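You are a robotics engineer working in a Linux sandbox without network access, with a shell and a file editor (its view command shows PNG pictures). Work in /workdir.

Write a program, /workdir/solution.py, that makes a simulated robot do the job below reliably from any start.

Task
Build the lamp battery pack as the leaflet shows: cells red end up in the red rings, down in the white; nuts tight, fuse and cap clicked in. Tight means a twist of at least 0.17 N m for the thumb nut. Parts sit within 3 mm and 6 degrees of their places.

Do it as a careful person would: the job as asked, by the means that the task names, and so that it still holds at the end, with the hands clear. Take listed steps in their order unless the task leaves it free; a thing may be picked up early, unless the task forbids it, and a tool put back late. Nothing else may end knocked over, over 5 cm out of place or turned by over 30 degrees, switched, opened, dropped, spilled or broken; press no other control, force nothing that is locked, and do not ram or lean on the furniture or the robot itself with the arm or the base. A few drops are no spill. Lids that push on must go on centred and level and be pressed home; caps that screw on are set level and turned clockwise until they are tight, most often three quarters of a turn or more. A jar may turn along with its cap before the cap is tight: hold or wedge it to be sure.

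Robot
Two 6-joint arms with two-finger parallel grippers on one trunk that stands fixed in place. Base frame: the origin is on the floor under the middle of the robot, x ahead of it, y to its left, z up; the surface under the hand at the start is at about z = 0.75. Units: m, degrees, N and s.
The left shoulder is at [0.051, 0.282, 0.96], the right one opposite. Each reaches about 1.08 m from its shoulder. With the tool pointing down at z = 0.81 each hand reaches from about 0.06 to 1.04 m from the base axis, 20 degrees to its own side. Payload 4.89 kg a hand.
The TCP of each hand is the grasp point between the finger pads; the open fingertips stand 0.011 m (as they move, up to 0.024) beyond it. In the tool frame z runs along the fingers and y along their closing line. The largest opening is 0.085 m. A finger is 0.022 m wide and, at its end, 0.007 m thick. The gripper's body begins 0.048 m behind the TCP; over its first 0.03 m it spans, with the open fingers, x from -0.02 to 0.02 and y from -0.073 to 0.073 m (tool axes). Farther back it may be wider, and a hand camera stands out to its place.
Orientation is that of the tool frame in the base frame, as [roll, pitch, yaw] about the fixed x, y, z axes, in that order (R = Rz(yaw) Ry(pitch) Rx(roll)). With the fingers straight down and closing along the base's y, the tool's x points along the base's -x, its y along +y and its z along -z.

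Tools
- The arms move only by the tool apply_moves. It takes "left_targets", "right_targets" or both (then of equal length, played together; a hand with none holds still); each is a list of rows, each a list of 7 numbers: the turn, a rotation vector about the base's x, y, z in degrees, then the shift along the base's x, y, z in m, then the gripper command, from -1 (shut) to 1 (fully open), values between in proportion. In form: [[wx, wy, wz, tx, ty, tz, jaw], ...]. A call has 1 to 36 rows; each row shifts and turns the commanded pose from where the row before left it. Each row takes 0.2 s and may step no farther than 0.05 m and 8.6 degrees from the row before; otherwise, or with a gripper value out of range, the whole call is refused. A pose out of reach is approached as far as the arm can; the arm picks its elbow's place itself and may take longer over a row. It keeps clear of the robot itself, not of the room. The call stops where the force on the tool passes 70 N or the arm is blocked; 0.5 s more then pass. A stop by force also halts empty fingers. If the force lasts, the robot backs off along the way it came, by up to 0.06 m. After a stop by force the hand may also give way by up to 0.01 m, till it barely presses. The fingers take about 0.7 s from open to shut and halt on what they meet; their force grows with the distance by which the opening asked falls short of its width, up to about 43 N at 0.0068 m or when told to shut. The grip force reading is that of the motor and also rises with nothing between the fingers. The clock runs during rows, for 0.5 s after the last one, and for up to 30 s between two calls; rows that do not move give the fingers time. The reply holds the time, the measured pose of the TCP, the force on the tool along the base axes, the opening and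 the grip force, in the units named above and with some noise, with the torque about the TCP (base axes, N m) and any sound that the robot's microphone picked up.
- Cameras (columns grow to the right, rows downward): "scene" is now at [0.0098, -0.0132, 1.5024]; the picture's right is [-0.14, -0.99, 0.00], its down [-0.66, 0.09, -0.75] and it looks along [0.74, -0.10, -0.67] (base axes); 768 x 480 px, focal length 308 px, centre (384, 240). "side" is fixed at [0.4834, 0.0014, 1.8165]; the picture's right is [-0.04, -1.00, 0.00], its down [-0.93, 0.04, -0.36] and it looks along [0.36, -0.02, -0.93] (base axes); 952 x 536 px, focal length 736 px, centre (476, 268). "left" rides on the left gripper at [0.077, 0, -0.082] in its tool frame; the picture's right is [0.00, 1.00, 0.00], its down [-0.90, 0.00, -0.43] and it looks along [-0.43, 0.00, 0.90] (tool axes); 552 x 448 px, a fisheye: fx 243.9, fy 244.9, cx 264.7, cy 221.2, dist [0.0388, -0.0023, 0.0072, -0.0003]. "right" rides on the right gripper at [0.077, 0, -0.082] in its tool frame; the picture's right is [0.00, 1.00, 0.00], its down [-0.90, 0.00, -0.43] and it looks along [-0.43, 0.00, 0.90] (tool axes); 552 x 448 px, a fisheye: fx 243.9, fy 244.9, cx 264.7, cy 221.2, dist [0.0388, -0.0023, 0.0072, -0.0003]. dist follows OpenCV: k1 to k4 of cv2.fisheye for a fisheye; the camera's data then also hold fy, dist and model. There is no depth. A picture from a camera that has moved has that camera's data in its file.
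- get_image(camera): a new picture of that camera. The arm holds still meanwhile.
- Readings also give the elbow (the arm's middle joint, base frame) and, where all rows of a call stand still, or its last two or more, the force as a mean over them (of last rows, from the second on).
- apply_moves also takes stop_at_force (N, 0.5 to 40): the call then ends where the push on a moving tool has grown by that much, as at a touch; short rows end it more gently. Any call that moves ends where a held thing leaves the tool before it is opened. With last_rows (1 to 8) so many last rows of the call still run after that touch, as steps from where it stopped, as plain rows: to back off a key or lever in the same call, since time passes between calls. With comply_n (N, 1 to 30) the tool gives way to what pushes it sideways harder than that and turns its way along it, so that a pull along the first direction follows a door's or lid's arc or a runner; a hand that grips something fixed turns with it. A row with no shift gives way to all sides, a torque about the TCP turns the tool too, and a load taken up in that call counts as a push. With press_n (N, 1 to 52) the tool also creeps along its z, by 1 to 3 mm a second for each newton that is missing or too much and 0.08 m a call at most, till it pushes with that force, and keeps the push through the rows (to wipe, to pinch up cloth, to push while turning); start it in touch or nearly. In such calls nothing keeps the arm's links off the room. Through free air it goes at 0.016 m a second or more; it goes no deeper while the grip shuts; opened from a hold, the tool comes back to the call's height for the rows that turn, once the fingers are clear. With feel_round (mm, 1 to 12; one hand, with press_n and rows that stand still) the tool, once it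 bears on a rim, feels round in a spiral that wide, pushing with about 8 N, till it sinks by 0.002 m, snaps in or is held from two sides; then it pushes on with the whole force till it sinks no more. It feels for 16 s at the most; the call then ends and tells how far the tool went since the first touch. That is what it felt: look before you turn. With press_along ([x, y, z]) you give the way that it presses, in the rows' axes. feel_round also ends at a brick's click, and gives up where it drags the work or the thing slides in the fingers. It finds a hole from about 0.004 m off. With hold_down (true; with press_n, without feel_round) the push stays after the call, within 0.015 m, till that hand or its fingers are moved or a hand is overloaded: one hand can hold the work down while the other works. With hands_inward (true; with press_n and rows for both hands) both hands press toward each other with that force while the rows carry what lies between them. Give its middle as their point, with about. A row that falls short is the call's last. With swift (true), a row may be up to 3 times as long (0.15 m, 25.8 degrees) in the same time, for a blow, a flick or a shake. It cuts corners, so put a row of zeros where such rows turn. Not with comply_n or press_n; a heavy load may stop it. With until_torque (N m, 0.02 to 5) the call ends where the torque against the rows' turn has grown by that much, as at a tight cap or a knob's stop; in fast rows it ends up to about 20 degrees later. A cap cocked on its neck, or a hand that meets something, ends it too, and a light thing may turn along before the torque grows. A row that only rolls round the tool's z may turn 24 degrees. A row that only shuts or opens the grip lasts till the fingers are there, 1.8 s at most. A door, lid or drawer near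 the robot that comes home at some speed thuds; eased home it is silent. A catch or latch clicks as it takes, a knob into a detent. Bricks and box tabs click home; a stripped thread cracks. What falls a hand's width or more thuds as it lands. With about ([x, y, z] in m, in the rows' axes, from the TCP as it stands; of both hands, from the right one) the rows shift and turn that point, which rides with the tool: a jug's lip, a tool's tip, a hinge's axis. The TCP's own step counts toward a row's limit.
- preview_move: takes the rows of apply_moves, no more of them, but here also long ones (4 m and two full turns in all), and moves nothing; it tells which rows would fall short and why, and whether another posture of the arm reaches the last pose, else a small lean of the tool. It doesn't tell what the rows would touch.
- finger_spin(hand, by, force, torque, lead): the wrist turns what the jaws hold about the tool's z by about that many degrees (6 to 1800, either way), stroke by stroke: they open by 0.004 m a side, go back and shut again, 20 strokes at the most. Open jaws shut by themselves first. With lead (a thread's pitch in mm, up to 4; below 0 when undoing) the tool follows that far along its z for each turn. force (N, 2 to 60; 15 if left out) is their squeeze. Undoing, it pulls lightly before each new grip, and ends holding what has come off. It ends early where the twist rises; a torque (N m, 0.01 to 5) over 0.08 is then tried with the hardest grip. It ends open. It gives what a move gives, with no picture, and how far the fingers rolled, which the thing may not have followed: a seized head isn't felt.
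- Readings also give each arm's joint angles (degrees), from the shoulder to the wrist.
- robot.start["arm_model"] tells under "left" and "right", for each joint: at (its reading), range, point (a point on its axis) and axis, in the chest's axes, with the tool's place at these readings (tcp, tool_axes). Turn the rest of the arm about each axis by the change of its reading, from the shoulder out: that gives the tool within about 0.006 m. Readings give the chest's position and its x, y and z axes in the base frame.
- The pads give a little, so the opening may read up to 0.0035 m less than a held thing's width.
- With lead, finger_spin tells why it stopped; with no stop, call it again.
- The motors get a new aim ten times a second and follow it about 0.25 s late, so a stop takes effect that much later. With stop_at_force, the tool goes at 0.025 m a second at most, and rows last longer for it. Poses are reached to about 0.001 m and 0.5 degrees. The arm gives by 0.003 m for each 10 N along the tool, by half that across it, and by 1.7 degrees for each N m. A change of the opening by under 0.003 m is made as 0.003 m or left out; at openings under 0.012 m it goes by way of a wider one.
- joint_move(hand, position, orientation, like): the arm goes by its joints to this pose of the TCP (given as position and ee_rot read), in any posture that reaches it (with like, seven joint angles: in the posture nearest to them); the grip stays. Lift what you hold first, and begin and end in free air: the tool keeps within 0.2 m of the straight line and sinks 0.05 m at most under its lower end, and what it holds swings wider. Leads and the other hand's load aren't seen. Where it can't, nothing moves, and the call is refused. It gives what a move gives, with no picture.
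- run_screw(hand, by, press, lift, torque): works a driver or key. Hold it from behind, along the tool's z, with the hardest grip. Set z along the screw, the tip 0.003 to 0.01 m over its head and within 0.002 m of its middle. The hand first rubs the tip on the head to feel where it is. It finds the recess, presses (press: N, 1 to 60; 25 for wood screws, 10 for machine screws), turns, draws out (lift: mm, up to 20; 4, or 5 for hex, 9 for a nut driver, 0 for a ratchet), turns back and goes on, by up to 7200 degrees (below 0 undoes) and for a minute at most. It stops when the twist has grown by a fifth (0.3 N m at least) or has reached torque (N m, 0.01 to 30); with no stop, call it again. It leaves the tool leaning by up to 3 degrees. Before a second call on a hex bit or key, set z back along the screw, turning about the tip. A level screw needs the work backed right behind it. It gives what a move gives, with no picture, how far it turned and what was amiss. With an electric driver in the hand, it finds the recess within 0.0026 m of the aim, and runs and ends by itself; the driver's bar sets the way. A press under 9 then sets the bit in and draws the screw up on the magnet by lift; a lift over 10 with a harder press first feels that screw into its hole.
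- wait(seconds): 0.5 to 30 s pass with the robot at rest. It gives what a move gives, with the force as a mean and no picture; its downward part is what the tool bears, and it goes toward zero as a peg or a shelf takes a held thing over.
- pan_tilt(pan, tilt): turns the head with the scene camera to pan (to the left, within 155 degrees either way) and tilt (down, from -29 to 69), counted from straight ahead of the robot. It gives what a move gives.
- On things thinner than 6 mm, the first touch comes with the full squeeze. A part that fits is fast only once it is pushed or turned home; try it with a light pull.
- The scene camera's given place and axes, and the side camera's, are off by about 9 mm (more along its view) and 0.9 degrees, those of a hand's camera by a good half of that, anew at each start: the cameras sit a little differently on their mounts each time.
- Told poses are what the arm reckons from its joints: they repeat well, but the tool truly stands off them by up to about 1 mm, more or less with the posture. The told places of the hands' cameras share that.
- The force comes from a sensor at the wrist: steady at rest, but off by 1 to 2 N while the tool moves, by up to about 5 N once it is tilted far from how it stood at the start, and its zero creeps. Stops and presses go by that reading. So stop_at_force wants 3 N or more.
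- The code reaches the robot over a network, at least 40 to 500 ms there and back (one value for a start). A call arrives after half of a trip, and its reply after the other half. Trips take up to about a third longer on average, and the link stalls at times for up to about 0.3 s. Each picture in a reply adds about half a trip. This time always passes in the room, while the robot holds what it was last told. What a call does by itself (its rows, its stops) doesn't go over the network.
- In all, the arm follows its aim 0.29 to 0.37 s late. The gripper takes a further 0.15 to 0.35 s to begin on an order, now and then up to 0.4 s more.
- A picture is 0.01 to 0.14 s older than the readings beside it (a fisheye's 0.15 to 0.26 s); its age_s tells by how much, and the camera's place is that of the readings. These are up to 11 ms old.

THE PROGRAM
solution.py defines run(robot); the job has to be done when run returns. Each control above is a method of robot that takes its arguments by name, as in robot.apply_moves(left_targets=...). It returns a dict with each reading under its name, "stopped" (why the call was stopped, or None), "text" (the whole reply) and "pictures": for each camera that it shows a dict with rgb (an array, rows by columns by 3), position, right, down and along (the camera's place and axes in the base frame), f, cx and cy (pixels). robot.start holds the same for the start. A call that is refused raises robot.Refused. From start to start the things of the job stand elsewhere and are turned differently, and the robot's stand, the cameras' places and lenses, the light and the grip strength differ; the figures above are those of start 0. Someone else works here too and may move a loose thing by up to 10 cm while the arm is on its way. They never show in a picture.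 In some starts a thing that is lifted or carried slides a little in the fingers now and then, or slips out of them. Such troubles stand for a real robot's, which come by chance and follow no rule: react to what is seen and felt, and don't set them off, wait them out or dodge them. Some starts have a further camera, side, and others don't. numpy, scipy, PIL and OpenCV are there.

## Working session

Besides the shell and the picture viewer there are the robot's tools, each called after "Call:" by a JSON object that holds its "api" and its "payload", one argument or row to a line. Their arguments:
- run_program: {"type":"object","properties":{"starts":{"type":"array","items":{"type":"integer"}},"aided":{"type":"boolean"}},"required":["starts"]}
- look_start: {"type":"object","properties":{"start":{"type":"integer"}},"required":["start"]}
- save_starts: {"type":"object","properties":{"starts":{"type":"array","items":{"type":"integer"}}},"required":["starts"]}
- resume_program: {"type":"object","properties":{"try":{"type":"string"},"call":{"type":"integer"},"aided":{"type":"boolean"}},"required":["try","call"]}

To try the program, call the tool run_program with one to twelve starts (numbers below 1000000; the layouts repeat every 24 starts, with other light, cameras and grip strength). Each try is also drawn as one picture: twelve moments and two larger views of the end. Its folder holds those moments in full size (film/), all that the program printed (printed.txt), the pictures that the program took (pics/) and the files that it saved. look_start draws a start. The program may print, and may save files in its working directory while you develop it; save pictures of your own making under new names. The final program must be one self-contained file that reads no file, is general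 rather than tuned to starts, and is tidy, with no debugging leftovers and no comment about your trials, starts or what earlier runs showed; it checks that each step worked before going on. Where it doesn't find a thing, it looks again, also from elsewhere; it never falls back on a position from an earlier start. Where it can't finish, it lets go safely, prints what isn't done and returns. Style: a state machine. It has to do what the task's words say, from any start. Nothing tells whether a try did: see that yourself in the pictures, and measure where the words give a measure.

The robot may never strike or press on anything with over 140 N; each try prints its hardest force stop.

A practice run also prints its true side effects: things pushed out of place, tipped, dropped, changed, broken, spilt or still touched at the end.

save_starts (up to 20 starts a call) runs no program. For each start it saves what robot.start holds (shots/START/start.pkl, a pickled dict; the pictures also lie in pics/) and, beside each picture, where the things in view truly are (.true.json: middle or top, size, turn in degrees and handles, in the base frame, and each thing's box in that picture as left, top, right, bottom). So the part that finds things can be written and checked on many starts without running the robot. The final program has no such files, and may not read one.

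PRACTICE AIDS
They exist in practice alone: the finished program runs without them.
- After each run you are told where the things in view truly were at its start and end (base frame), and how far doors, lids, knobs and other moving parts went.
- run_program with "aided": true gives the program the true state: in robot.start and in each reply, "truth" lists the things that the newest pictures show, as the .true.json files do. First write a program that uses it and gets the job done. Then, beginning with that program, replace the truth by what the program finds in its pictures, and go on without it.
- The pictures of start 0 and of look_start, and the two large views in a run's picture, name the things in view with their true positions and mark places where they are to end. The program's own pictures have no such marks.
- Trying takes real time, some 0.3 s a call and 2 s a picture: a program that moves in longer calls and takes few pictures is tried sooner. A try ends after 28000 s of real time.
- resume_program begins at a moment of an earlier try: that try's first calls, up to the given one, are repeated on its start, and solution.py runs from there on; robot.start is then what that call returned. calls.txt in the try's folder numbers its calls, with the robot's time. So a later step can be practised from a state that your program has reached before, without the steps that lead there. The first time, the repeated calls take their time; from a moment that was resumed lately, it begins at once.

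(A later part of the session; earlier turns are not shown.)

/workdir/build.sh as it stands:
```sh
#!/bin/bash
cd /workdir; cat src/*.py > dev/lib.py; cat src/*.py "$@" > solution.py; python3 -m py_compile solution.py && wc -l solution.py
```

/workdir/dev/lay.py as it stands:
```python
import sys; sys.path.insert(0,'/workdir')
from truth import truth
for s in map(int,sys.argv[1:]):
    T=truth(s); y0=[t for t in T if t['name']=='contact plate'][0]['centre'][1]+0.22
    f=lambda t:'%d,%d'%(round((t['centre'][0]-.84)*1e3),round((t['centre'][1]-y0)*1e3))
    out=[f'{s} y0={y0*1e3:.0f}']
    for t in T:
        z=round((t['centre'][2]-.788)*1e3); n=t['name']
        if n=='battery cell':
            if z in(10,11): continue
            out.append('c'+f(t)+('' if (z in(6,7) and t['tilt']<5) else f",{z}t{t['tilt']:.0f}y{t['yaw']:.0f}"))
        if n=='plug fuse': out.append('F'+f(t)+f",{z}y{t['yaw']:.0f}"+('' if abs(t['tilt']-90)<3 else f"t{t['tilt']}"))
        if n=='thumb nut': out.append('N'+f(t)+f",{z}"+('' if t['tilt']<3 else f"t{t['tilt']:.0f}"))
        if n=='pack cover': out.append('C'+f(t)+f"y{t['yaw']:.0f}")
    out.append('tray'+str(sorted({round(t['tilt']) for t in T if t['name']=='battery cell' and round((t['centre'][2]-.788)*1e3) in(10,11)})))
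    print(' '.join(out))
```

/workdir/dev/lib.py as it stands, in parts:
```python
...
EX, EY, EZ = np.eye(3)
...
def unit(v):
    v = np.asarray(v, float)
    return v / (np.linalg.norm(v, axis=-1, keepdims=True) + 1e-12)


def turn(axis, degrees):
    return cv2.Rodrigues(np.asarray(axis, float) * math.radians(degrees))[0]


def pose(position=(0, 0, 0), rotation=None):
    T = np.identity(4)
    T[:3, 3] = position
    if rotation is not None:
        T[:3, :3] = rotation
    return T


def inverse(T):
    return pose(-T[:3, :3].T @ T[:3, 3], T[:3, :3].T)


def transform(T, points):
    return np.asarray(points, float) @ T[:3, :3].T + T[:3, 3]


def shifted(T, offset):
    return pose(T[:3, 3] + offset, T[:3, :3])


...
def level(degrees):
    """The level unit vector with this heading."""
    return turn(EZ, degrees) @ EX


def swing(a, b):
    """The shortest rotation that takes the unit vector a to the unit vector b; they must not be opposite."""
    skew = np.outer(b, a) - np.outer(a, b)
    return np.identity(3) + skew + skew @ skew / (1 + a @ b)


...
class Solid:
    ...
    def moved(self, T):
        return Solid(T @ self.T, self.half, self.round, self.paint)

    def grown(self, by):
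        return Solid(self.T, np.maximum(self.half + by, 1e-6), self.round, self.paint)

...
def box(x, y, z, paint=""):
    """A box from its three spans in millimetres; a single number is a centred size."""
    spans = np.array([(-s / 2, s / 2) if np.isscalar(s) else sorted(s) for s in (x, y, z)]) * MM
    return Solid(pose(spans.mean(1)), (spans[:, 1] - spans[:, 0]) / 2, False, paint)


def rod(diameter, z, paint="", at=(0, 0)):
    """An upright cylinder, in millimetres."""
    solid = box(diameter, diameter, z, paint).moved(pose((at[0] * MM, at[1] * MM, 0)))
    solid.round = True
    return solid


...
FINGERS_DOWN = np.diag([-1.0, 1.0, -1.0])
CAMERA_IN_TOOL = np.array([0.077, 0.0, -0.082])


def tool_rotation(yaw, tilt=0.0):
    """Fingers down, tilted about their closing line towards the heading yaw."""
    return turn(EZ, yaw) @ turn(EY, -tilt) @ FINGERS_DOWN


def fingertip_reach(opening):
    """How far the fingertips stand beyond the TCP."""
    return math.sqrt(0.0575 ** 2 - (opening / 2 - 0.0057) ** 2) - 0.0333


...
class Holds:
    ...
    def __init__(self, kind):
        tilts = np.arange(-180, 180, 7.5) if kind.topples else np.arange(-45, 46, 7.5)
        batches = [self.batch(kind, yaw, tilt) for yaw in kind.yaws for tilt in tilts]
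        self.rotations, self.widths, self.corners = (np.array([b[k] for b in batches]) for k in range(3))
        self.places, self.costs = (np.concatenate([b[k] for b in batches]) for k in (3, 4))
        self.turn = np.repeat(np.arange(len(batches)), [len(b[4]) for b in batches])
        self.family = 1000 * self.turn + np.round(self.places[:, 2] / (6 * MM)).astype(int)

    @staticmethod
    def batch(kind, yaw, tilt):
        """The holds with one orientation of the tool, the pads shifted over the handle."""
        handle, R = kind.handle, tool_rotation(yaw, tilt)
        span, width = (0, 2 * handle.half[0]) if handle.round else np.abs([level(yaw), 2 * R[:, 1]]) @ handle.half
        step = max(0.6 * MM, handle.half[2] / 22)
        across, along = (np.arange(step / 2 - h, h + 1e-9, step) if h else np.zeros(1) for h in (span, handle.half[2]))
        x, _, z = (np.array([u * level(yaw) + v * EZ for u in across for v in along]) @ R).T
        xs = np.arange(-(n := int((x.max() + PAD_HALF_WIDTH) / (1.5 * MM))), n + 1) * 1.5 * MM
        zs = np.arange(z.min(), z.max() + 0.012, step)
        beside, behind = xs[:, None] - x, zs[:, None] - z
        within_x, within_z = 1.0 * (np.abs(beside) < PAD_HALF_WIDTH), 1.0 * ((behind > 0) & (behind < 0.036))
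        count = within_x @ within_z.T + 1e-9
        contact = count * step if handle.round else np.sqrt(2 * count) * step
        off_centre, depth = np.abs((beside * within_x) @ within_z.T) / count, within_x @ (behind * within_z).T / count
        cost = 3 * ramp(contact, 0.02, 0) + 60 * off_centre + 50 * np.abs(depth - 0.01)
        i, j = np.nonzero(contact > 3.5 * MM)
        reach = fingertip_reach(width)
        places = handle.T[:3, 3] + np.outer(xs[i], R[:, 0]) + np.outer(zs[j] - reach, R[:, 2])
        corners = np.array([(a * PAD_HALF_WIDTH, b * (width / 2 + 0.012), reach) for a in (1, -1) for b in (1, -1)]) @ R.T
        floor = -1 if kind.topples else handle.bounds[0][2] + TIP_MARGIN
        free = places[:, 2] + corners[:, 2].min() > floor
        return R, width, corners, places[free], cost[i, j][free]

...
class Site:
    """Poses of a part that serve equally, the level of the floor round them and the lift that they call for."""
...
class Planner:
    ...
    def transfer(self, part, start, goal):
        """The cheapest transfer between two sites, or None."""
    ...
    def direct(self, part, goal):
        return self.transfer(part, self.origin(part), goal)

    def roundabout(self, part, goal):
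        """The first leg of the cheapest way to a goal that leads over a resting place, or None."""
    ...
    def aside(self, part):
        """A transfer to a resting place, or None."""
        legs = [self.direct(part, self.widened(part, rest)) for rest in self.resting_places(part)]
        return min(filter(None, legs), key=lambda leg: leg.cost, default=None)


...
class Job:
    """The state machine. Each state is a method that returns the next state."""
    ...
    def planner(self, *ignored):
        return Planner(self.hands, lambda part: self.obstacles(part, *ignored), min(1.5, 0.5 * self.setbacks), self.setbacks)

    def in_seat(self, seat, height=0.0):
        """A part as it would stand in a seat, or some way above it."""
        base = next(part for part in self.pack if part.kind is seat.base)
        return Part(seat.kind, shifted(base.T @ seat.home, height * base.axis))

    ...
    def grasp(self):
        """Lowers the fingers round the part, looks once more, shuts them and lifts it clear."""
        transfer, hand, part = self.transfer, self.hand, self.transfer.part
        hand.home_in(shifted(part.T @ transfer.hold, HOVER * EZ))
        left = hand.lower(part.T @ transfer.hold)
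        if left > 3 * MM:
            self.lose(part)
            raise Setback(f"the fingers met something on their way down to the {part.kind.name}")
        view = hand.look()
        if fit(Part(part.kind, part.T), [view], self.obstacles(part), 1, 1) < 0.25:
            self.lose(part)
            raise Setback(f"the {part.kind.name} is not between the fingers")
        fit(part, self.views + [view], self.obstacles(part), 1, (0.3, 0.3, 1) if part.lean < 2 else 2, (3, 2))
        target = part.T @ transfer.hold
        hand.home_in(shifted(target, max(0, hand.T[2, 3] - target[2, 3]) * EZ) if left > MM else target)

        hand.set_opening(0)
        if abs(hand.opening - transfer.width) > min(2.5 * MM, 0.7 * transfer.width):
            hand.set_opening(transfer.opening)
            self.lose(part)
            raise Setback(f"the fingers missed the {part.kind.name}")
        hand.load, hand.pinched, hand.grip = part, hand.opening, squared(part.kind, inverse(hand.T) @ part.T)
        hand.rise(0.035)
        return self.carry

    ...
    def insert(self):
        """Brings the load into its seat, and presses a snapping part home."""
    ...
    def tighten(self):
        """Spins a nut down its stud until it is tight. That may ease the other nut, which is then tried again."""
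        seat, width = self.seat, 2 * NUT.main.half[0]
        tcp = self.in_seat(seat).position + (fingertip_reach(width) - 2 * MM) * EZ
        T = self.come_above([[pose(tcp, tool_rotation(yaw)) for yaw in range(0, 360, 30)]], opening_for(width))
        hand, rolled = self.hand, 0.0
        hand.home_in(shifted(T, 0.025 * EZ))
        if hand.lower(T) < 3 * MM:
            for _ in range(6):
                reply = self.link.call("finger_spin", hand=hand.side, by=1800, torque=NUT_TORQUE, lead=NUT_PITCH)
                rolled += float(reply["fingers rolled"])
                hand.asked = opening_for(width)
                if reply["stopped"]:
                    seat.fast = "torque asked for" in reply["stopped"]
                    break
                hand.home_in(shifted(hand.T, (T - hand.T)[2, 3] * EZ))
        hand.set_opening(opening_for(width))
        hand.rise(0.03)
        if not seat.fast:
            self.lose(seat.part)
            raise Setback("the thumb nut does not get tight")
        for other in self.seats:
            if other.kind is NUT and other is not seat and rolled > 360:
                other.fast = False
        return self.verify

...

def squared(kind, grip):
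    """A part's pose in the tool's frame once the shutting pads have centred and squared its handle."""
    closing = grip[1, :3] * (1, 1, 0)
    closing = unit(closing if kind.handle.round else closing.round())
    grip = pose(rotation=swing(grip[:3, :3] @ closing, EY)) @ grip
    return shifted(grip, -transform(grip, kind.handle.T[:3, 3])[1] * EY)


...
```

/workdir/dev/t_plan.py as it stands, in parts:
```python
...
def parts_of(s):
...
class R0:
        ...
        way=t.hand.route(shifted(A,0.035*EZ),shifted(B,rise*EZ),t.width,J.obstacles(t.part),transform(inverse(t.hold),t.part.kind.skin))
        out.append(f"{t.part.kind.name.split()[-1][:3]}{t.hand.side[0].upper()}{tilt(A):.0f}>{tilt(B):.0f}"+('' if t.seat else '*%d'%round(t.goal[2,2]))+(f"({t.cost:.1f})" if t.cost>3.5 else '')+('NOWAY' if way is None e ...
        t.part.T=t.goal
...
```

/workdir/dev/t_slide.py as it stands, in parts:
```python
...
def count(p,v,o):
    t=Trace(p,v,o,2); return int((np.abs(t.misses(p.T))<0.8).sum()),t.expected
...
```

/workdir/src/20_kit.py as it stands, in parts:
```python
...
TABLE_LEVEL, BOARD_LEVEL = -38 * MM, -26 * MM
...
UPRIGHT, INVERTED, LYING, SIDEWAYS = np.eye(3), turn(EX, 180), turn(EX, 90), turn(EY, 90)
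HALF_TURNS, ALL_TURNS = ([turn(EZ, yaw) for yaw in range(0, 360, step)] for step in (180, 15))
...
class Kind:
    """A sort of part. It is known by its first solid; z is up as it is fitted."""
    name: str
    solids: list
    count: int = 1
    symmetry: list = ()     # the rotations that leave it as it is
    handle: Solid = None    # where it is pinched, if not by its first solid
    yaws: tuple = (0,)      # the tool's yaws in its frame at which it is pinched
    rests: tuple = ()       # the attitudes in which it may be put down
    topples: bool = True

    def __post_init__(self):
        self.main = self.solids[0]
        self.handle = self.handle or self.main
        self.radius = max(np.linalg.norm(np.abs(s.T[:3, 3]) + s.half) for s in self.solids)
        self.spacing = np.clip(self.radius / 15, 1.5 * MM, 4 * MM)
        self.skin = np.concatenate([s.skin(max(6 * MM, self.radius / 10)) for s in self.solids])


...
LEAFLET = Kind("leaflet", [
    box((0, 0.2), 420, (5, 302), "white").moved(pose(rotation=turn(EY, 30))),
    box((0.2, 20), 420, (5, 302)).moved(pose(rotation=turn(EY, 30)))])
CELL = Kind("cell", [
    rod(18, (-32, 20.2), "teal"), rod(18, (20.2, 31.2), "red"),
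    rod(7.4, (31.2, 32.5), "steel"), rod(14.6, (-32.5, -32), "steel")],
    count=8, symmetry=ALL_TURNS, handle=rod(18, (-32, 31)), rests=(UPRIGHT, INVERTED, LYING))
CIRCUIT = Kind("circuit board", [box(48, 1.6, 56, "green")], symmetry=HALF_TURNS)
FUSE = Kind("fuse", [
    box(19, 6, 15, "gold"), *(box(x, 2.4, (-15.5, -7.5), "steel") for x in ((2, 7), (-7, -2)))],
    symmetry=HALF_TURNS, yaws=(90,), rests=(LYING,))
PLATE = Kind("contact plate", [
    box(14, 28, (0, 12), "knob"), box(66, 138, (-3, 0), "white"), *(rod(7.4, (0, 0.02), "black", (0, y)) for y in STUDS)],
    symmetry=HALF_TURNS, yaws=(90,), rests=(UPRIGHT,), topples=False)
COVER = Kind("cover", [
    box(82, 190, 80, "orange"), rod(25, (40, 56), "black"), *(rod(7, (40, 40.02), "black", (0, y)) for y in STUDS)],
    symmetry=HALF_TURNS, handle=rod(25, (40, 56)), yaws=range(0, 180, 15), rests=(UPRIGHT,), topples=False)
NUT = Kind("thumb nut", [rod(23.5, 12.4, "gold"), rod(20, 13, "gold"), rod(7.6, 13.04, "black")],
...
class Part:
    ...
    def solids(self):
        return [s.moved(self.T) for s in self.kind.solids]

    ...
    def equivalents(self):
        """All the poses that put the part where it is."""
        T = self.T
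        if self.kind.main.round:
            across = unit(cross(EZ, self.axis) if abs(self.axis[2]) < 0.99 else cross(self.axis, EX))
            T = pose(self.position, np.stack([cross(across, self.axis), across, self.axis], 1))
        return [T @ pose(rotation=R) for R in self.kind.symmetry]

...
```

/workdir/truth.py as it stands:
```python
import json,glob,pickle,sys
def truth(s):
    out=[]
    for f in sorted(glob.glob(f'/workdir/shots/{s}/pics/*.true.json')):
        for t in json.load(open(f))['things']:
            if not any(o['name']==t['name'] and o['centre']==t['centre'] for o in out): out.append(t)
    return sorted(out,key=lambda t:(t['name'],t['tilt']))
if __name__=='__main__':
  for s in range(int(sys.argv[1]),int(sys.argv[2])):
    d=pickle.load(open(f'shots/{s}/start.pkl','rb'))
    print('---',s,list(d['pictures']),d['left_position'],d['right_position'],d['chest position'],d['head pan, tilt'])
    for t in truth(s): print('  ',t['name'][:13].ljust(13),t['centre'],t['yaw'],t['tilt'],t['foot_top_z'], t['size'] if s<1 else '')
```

```bash
cd /workdir && sed -i 's/rolled += float(reply\["fingers rolled"\])/rolled += float(reply.get("fingers rolled", 400))/' src/70_job.py && ./build.sh dev/tail.py && cat > dev/names.py <<'E'
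"""undefined globals / unused definitions"""
import ast,sys,builtins,re
src=open(sys.argv[1]).read(); ns={}; exec(compile(src,'x','exec'),ns); tree=ast.parse(src)
import symtable
def walk(t):
    for s in t.get_symbols():
        if s.is_global() and s.is_referenced() and s.get_name() not in ns and not hasattr(builtins,s.get_name()): print('undefined',s.get_name(),t.get_name())
    for c in t.get_children(): walk(c)
walk(symtable.symtable(src,'x','exec'))
words=re.findall(r'\w+',src)
for n in ast.walk(tree):
    if isinstance(n,(ast.FunctionDef,ast.ClassDef)) and words.count(n.name)<2 and not n.name.startswith('__'): print('unused',n.name)
for k in ns:
    if not k.startswith('__') and words.count(k)<2: print('unused',k)
attrs={n.attr for n in ast.walk(tree) if isinstance(n,ast.Attribute) and isinstance(n.ctx,ast.Store)}
loads={n.attr for n in ast.walk(tree) if isinstance(n,ast.Attribute) and isinstance(n.ctx,ast.Load)}
print('stored only',attrs-loads)
E
python3 dev/names.py dev/lib.py; cd dev && sed -i 's/t\.seat/J.seat/g; s/J.seat.part=t.part; t.part.T=shifted/J.seat.part=t.part; J.seat.fast=True; t.part.T=shifted/' t_plan.py && export OMP_NUM_THREADS=1 OPENBLAS_NUM_THREADS=1 && (python3 t_plan.py 0 1 2 3 4 5 6 7 8 9 10 11 > /tmp/p1.txt 2>&1 & python3 t_plan.py 12 13 14 15 16 17 18 19 20 21 22 23 > /tmp/p2.txt 2>&1; wait; cat /tmp/p1.txt /tmp/p2.txt)
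```

```text
1849 solution.py
undefined x top
undefined y top
undefined R top
unused CAMERA_IN_TOOL
stored only set()
0 y-6 7s R0>0 L0>0 L15>15 L8>8 L8>8 L8>8 L15>15 L23>23 boaL15>15 fusR60>30(5.3) plaR0>0 covR0>0 nutR0>0 nutR20>30 capL8>8
1 y-1 2s R15>15 L0>0 L8>8 L8>8 L0>0 L8>8 L8>8 L15>15 boaL15>15 fusL0>0*0(7.3) fusR60>30(4.8) plaR0>0 covR8>8 nutR0>0 nutR8>8 capL0>0
2 y4 2s L15>15 L0>0 L15>15 L0>0 L0>0 L0>0 L8>8 L8>8 boaL15>15 fusR60>30(5.0) plaL8>8 covR15>15 nutR0>0 nutR15>15 capL0>0
3 y-11 3s L15>15 R0>0 L8>8 L15>15 L8>8 L15>15 R23>23 L30>30 boaL15>15 fusL0>0*0(7.4) fusR60>30(4.8) plaR0>0 covR0>0 nutR0>0 nutR0>0 capL15>15
4 y-11 4s L8>8 L15>15 L15>15 L23>23 L8>8 L15>15 R23>23 L30>30 boaL15>15 fusR0>0*0(7.3) fusR60>30(4.8) plaR0>0 covR8>8 nutR0>0 nutR0>0 capL15>15
5 y-11 4s R0>0 L23>23 L8>8 L15>15 L8>8 L15>15 R23>23 L30>30 boaL15>15 fusL0>0*0(7.4) fusR60>30(4.8) plaR0>0 covR0>0 nutR0>0 nutR0>0 capL15>15
6 y-6 4s R0>0 L0>0 L8>8 L8>8 L8>8 L8>8 L15>15 L23>23 boaL15>15 fusR0>0*0(7.3) fusR60>30(4.8) plaR0>0 covR0>0 nutR0>0 nutR0>0 capL8>8
7 y-1 2s L15>15 L0>0 L8>8 L8>8 L0>0 L8>8 L8>8 L15>15 boaL15>15 fusL0>0*0(9.0) fusR60>30(4.8) plaR0>0 covR8>8 nutL0>0 nutR0>0 capL0>0
8 y-1 2s L8>8 L0>0 L8>8 L8>8 L0>0 L8>8 L8>8 L15>15 boaL15>15 fusL0>0*0(7.4) fusR60>30(4.8) plaR0>0 covR15>15 nutL0>0 nutR0>0 capL0>0
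9 y-11 4s L8>8 R23>23 L15>15 L38>53(5.0) L8>8 L15>15 R23>23 L30>30 boaL15>15 fusR0>0*0(7.4) fusR60>30(4.8) plaR0>0 covR0>0 nutR0>0 nutR47>45(5.3) capL15>15
10 y-6 2s L0>0 L15>15 L8>8 L15>15 L8>8 L8>8 L15>15 L23>23 boaL15>15 fusL0>0*0(7.3) fusR60>30(4.8) plaR0>0 covR0>0 nutR0>0 nutR18>53 capL8>8
11 y-16 4s R0>0 R23>23 L15>15 R15>15 R8>8 R23>23 R15>15 L23>23 boaR15>15 fusR60>30(5.1) plaR0>0 covR0>0 nutR0>0 nutR54>38(5.2) capR8>8
12 y-11 12s L8>8 L15>15 R33>8*0(3.5) L60>30 L23>23*0(4.5) R60>30 L8>8 L15>15 R23>23 L30>30 boaL15>15 covR0>0*1 fusR0>0*0(7.4) fusR60>30(4.9) plaR0>0 covR0>0 nutR0>0 nutR0>0 capL15>15
13 y-6 3s R8>8 L0>0 L8>8 L8>8 L8>8 L8>8 L15>15 L23>23 boaL15>15 covR0>0*1 fusL0>0*0(7.5) fusR60>30(4.8) plaR0>0 covR0>0 nutR0>0 nutR15>15 capL8>8
14 y-1 3s L0>0 L30>30 L0>0 L8>8 L0>0 L8>8 L8>8 L15>15 boaL15>15 fusR0>0*0(7.3) fusR60>30(4.8) plaR0>0 covR8>8 nutL0>0 nutR0>0 capL0>0
15 y-6 3s L0>0 L15>15 L15>15 L47>45(5.9) L8>8 L8>8 L15>15 L23>23 boaL15>15 fusL0>0*0(7.3) fusR60>30(4.8) plaR0>0 covR8>8 nutR0>0 nutR54>38(5.0) capL8>8
16 y-16 4s R8>8 R0>0 L15>15 L23>23 R8>8 R23>23 R15>15 L23>23 boaR15>15 covR0>0*1 fusL0>0*0(7.4) fusR60>30(4.9) plaR0>0 covR0>0 nutR0>0 nutR0>0 capR8>8
17 y-16 3s R0>0 R15>15 L23>23 L45>45(3.9) R8>8 R23>23 R15>15 L23>23 boaR15>15 fusR0>0*0(7.3) fusR60>30(4.8) plaR0>0 covR0>0 nutR0>0 nutR0>0 capR8>8
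18 y4 2s L8>8 L0>0 L15>15 L0>0 L0>0 L0>0 L8>8 L8>8 boaL15>15 fusR0>0*0(7.3) fusR60>30(4.8) plaL8>8 covR8>8 nutR0>0 nutR15>15 capL0>0
19 y-1 4s L15>15 L0>0 L8>8 L38>53*1 R0>0 L0>0 L8>8 L8>8 L15>15 boaL15>15 fusR0>0*0(7.3) fusR60>30(4.8) plaR0>0 covR8>8 nutL0>0 nutR0>0 capL0>0
20 y-6 2s R15>15 L8>8 L8>8 L15>15 L8>8 L8>8 L15>15 L23>23 boaL15>15 fusL0>0*0(7.3) fusR60>30(4.8) plaR0>0 covR0>0 nutR0>0 nutR0>0 capL8>8
21 y-11 3s L23>23 R0>0 L15>15 L8>8 L8>8 L15>15 R23>23 L30>30 boaL15>15 fusR8>8*0(8.3) fusR60>30(4.8) plaR0>0 covR0>0 nutR0>0 nutR0>0 capL15>15
22 y-6 3s L15>15 L0>0 L8>8 L15>15 L8>8 L8>8 L15>15 L23>23 boaL15>15 fusL0>0*0(9.0) fusR60>30(4.8) plaR0>0 covR0>0 nutR0>0 nutR0>0 capL8>8
23 y-16 4s R0>0 L30>30 L23>23 L38>53 R8>8 R23>23 R15>15 L23>23 boaR15>15 FAIL no way to fit a fuse
```

```bash
cd /workdir/dev && export OMP_NUM_THREADS=1 OPENBLAS_NUM_THREADS=1 && python3 lay.py 23 && cat > /tmp/b.py <<'E'
import sys; sys.path.insert(0,'/workdir/dev')
from t_plan import *
y0,P=parts_of(23); J=Job(R0); J.backdrop=Part(LEAFLET,pose((0.19,0,TABLE_LEVEL))).solids()
for h in J.hands: h.jig=pose((0.84,y0,0.788))
J.loose=[p for p in P if p.kind not in (CELL,CIRCUIT)]
for s in J.seats[:9]: s.part=J.in_seat(s)
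seat=J.seats[9]; goal=Site(J.in_seat(seat).equivalents(),seat.rim,seat.rise); fuse=[p for p in P if p.kind is FUSE][0]
for o in J.loose:
    if o is fuse: continue
    w=J.planner(o); print(o.kind.name,o.position*1e3,bool(w.direct(fuse,goal)),bool(w.roundabout(fuse,goal)),bool(J.planner().aside(o)))
w=J.planner(*[o for o in J.loose]); print(bool(w.direct(fuse,goal)),bool(w.roundabout(fuse,goal)))
E
python3 /tmp/b.py
```

```text
23 y0=-160 c154,154 c146,275 c9,141 c34,459,-29t90y-178 C98,-367y27 F-184,388,-35y114 N-233,-105,-32 N-46,-400,-20 tray[180]
contact plate [ -90.  -220.   -13.5] False False True
cover [  98. -367.   14.] False False True
socket cap [-90.22 360.    -6.  ] False False True
thumb nut [-233. -105.  -32.] False False True
thumb nut [ -46. -400.  -20.] False False True
False False
```

```bash
cd /workdir/dev && export OMP_NUM_THREADS=1 OPENBLAS_NUM_THREADS=1 && cat t_find.py && python3 lay.py $(seq 0 23) | grep -o "^[0-9]* y0=[-0-9]*\| F[-0-9,y]*" | paste - - | tr '\n' ';'
```

```text
from off import *
import lib; lib.DEBUG=len(sys.argv)==2
CAL=pickle.load(open('cal009.pkl','rb'))
NAME={'battery cell':CELL,'circuit board':CIRCUIT,'contact plate':PLATE,'pack cover':COVER,'plug fuse':FUSE,'thumb nut':NUT,'socket cap':CAP}
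def mid(p):
    k=p.kind.skin; return transform(p.T,(k.min(0)+k.max(0))/2)
def load(s):
    D=pickle.load(open(f'/workdir/runs/009_start{s}/log.pkl','rb')); hands,V=views_of(D['log'])
    for h in hands.values(): h.jig,h.mount,h.grey=CAL[s,h.side]
    for v in V: v.settle()
    return D,hands,V
if __name__=='__main__':
  for s in map(int,sys.argv[1:]):
    D,hands,V=load(s); t=time.time()
    others=FIXTURES+Part(HOLDER,pose()).solids()
    lf=find_leaflet(V,others); t1=time.time()
    if lf: others=others+lf.solids()
    found=discover([k for k in KINDS for _ in range(k.count)],V,others)
    msg=[]
    for tr in D['log'][0]['truth']:
        if tr['name'] not in NAME: continue
        c=truthT(tr,D['y0']); P=[p for p in found if p.kind is NAME[tr['name']]]
        if not P: msg.append('MISSING '+tr['name']); continue
        p=min(P,key=lambda p:np.linalg.norm(mid(p)-c)); e=(mid(p)-c)*1e3; tl=angle_between(p.axis,EZ); dt=abs(tl-tr['tilt'])
        if p.kind is NUT: dt=min(dt,abs(180-tl-tr['tilt']))
        if p.kind in (FUSE,COVER,PLATE,CIRCUIT):
            dy=heading(p.T[:3,0])-tr['yaw']; e_=(dy%180-90) if p.kind is not FUSE else (heading(p.axis)-tr['yaw'])%360-180; msg+=[f'{p.kind.name} yaw {e_:.0f}']*int(abs(e_)>2.5)
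        if np.abs(e).max()>2.5 or dt>4: msg.append(f"{p.kind.name} {e.round(1)} tilt {tl:.0f}/{tr['tilt']}")
    print(s,len(found),'leaflet',None if lf is None else ((lf.position*1e3).round(),rotation_vector(lf.T[:3,:3]).round(1)),'%.0fs %.0fs'%(t1-t,time.time()-t1),msg,flush=True)
    pickle.dump([(p.kind.name,p.T) for p in found+([lf] if lf else [])],open(f'found{s}.pkl','wb'))
0 y0=-60	 F-99,249,-23y-23;1 y0=-10	 F-117,25,-23y27;2 y0=40	 F-143,5,-23y-23;3 y0=-110	 F-163,101,-23y53;4 y0=-110	 F-210,251,-35y154;5 y0=-110	 F-147,437,-35y-90;6 y0=-60	 F-161,106,-23y172;7 y0=-10	 F-67,273,-23y16;8 y0=-10	 F-185,404,-35y158;9 y0=-110	 F-155,291,-23y134;10 y0=-60	 F-203,220,-35y58;11 y0=-160	 F-190,34,-35y59;12 y0=-110	 F-179,355,-35y3;13 y0=-60	 F-158,406,-23y67;14 y0=-10	 F-152,133,-23y177;15 y0=-60	 F-143,283,-23y-66;16 y0=-160	 F-135,391,-23y86;17 y0=-160	 F-187,81,-35y-176;18 y0=40	 F-142,-8,-23y-124;19 y0=-10	 F-70,125,-23y-126;20 y0=-60	 F-132,335,-23y-49;21 y0=-110	 F-61,4,-18y-156;22 y0=-60	 F-178,393,-35y47;23 y0=-160	 F-184,388,-35y114;
```

```bash
cd /workdir && cat > dev/ed.py <<'E'
def sub(path,a,b,n=1):
    path='/workdir/'+path; s=open(path).read(); assert s.count(a)>=1,(path,a); open(path,'w').write(s.replace(a,b) if n==0 else s.replace(a,b,n))
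G,K,A,C,V,F,H,P,J=['src/%s.py'%n for n in '10_geometry 20_kit 30_arm 40_camera 45_vision 47_find 50_hand 60_plan 70_job'.split()]
T='dev/tail.py'
E
cd dev && python3 - <<'E'
from ed import *
sub(K,'''    handle: Solid = None    # where it is pinched, if not by its first solid
    yaws: tuple = (0,)      # the tool's yaws in its frame at which it is pinched
''','''    handles: list = ()      # the solids by which it is pinched, across their own y
''')
sub(K,'''        self.handle = self.handle or self.main
''','''        self.handles = self.handles or [self.main]
''')
sub(K,'handle=rod(18, (-32, 31))','handles=[rod(18, (-32, 31))]')
sub(K,'''symmetry=HALF_TURNS, yaws=(90,), rests=(LYING,))''','''symmetry=HALF_TURNS, rests=(LYING,),
    handles=[box(6, 19, 15).turned(EZ, 90), box(14, (-15.5, 7.5), 2.4).turned(EX, 90)])''')
sub(K,'''symmetry=HALF_TURNS, yaws=(90,), rests=(UPRIGHT,), topples=False)''','''symmetry=HALF_TURNS, rests=(UPRIGHT,), topples=False, handles=[box(28, 14, (0, 12)).turned(EZ, 90)])''')
sub(K,'''symmetry=HALF_TURNS, handle=rod(25, (40, 56)), yaws=range(0, 180, 15), rests=(UPRIGHT,), topples=False)''','''symmetry=HALF_TURNS, rests=(UPRIGHT,), topples=False, handles=[rod(25, (40, 56)).turned(EZ, yaw) for yaw in range(0, 180, 15)])''')
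sub(K,'''"white").moved(pose(rotation=turn(EY, 30))),''','''"white").turned(EY, 30),''')
sub(K,'''(5, 302)).moved(pose(rotation=turn(EY, 30)))])''','''(5, 302)).turned(EY, 30)])''')
sub(G,'''    def grown(self, by):''','''    def turned(self, axis, degrees):
        return self.moved(pose(rotation=turn(axis, degrees)))

    def grown(self, by):''')
sub(A,'CAMERA_IN_TOOL = np.array([0.077, 0.0, -0.082])\n','')
sub(P,'[self.batch(kind, yaw, tilt) for yaw in kind.yaws for tilt in tilts]','[self.batch(kind, handle, tilt) for handle in kind.handles for tilt in tilts]')
sub(P,'def batch(kind, yaw, tilt):','def batch(kind, handle, tilt):')
sub(P,'''        handle, R = kind.handle, tool_rotation(yaw, tilt)
        span, width = (0, 2 * handle.half[0]) if handle.round else np.abs([level(yaw), 2 * R[:, 1]]) @ handle.half
''','''        R, span, width = tool_rotation(0, tilt), 0 if handle.round else handle.half[0], 2 * handle.half[1]
''')
sub(P,'[u * level(yaw) + v * EZ for u in across for v in along]','[(u, 0, v) for u in across for v in along]')
sub(P,'''        reach = fingertip_reach(width)
''','''        R, reach = handle.T[:3, :3] @ R, fingertip_reach(width)
''')
sub(J,'squared(part.kind, inverse(hand.T) @ part.T)','squared(inverse(hand.T) @ part.T, transfer.hold)')
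sub(J,'def squared(kind, grip):','def squared(grip, hold):')
sub(J,'''    closing = grip[1, :3] * (1, 1, 0)
    closing = unit(closing if kind.handle.round else closing.round())
    grip = pose(rotation=swing(grip[:3, :3] @ closing, EY)) @ grip
    return shifted(grip, -transform(grip, kind.handle.T[:3, 3])[1] * EY)
''','''    grip = pose(grip[:3, 3], swing(grip[:3, :3] @ hold[:3, 1], EY) @ grip[:3, :3])
    return shifted(grip, -transform(grip, hold[:3, 3])[1] * EY)
''')
E
cd .. && ./build.sh dev/tail.py && cd dev && export OMP_NUM_THREADS=1 OPENBLAS_NUM_THREADS=1 && sed -i 's/+(f"({t.cost:.1f})"/+("w%.0f"%(t.width*1e3) if t.part.kind is FUSE else "")+(f"({t.cost:.1f})"/' t_plan.py && (python3 t_plan.py 0 1 2 3 4 5 6 7 8 9 10 11 > /tmp/p1.txt 2>&1 & python3 t_plan.py 12 13 14 15 16 17 18 19 20 21 22 23 > /tmp/p2.txt 2>&1; wait; cat /tmp/p1.txt /tmp/p2.txt | sed 's/s .*boa/s boa/')
```

```text
1848 solution.py
0 y-6 3s boaL15>15 fusR60>30w19(5.3) plaR0>0 covR0>0 nutR0>0 nutR20>30 capL8>8
1 y-1 2s boaL15>15 fusL0>0*0w19(7.3) fusR60>30w19(4.8) plaR0>0 covR8>8 nutR0>0 nutR8>8 capL0>0
2 y4 3s boaL15>15 fusR60>30w19(5.0) plaL8>8 covR15>15 nutR0>0 nutR15>15 capL0>0
3 y-11 4s boaL15>15 fusL0>0*0w19(7.4) fusR60>30w19(4.8) plaR0>0 covR0>0 nutR0>0 nutR0>0 capL15>15
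4 y-11 5s boaL15>15 fusR0>0*0w19(7.3) fusR60>30w19(4.8) plaR0>0 covR8>8 nutR0>0 nutR0>0 capL15>15
5 y-11 3s boaL15>15 fusL0>0*0w19(7.4) fusR60>30w19(4.8) plaR0>0 covR0>0 nutR0>0 nutR0>0 capL15>15
6 y-6 4s boaL15>15 fusR0>0*0w19(7.3) fusR60>30w19(4.8) plaR0>0 covR0>0 nutR0>0 nutR0>0 capL8>8
7 y-1 3s boaL15>15 fusL0>0*0w23(7.8) fusR60>30w19(4.8) plaR0>0 covR8>8 nutL0>0 nutR0>0 capL0>0
8 y-1 3s boaL15>15 fusL0>0*0w19(7.4) fusR60>30w19(4.8) plaR0>0 covR15>15 nutL0>0 nutR0>0 capL0>0
9 y-11 4s boaL15>15 fusR0>0*0w19(7.4) fusR60>30w19(4.8) plaR0>0 covR0>0 nutR0>0 nutR47>45(5.3) capL15>15
10 y-6 3s boaL15>15 fusL0>0*0w19(7.3) fusR60>30w19(4.8) plaR0>0 covR0>0 nutR0>0 nutR18>53 capL8>8
11 y-16 3s boaR15>15 fusR60>30w19(5.1) plaR0>0 covR0>0 nutR0>0 nutR54>38(5.2) capR8>8
12 y-11 9s boaL15>15 covR0>0*1 fusL0>0*0w19(7.3) fusR60>30w19(4.9) plaR0>0 covR0>0 nutR0>0 nutR0>0 capL15>15
13 y-6 3s boaL15>15 covR0>0*1 fusL0>0*0w19(7.3) fusR60>30w19(4.9) plaR0>0 covR0>0 nutR0>0 nutR15>15 capL8>8
14 y-1 3s boaL15>15 fusR0>0*0w19(7.3) fusR60>30w19(4.8) plaR0>0 covR8>8 nutL0>0 nutR0>0 capL0>0
15 y-6 4s boaL15>15 fusL0>0*0w19(7.3) fusR60>30w19(4.8) plaR0>0 covR8>8 nutR0>0 nutR54>38(5.0) capL8>8
16 y-16 4s boaR15>15 covR0>0*1 fusL0>0*0w19(7.4) fusR60>30w19(4.8) plaR0>0 covR0>0 nutR0>0 nutR0>0 capR8>8
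17 y-16 4s boaR15>15 fusR0>0*0w19(7.3) fusR60>30w19(4.8) plaR0>0 covR0>0 nutR0>0 nutR0>0 capR8>8
18 y4 3s boaL15>15 fusR0>0*0w19(7.3) fusR60>30w19(4.8) plaL8>8 covR8>8 nutR0>0 nutR15>15 capL0>0
19 y-1 4s boaL15>15 fusR0>0*0w19(7.3) fusR60>30w19(4.8) plaR0>0 covR8>8 nutL0>0 nutR0>0 capL0>0
20 y-6 2s boaL15>15 fusL0>0*0w19(7.3) fusR60>30w19(4.8) plaR0>0 covR0>0 nutR0>0 nutR0>0 capL8>8
21 y-11 4s boaL15>15 fusR8>8*0w19(8.3) fusR60>30w19(4.8) plaR0>0 covR0>0 nutR0>0 nutR0>0 capL15>15
22 y-6 3s boaL15>15 fusL0>0*0w19(9.0) fusR60>30w19(4.8) plaR0>0 covR0>0 nutR0>0 nutR0>0 capL8>8
23 y-16 5s boaR15>15 fusL8>8*0w23(8.7) fusR60>30w19(4.8) plaR0>0 covR0>0 nutR0>0 nutR0>0 capR8>8
```

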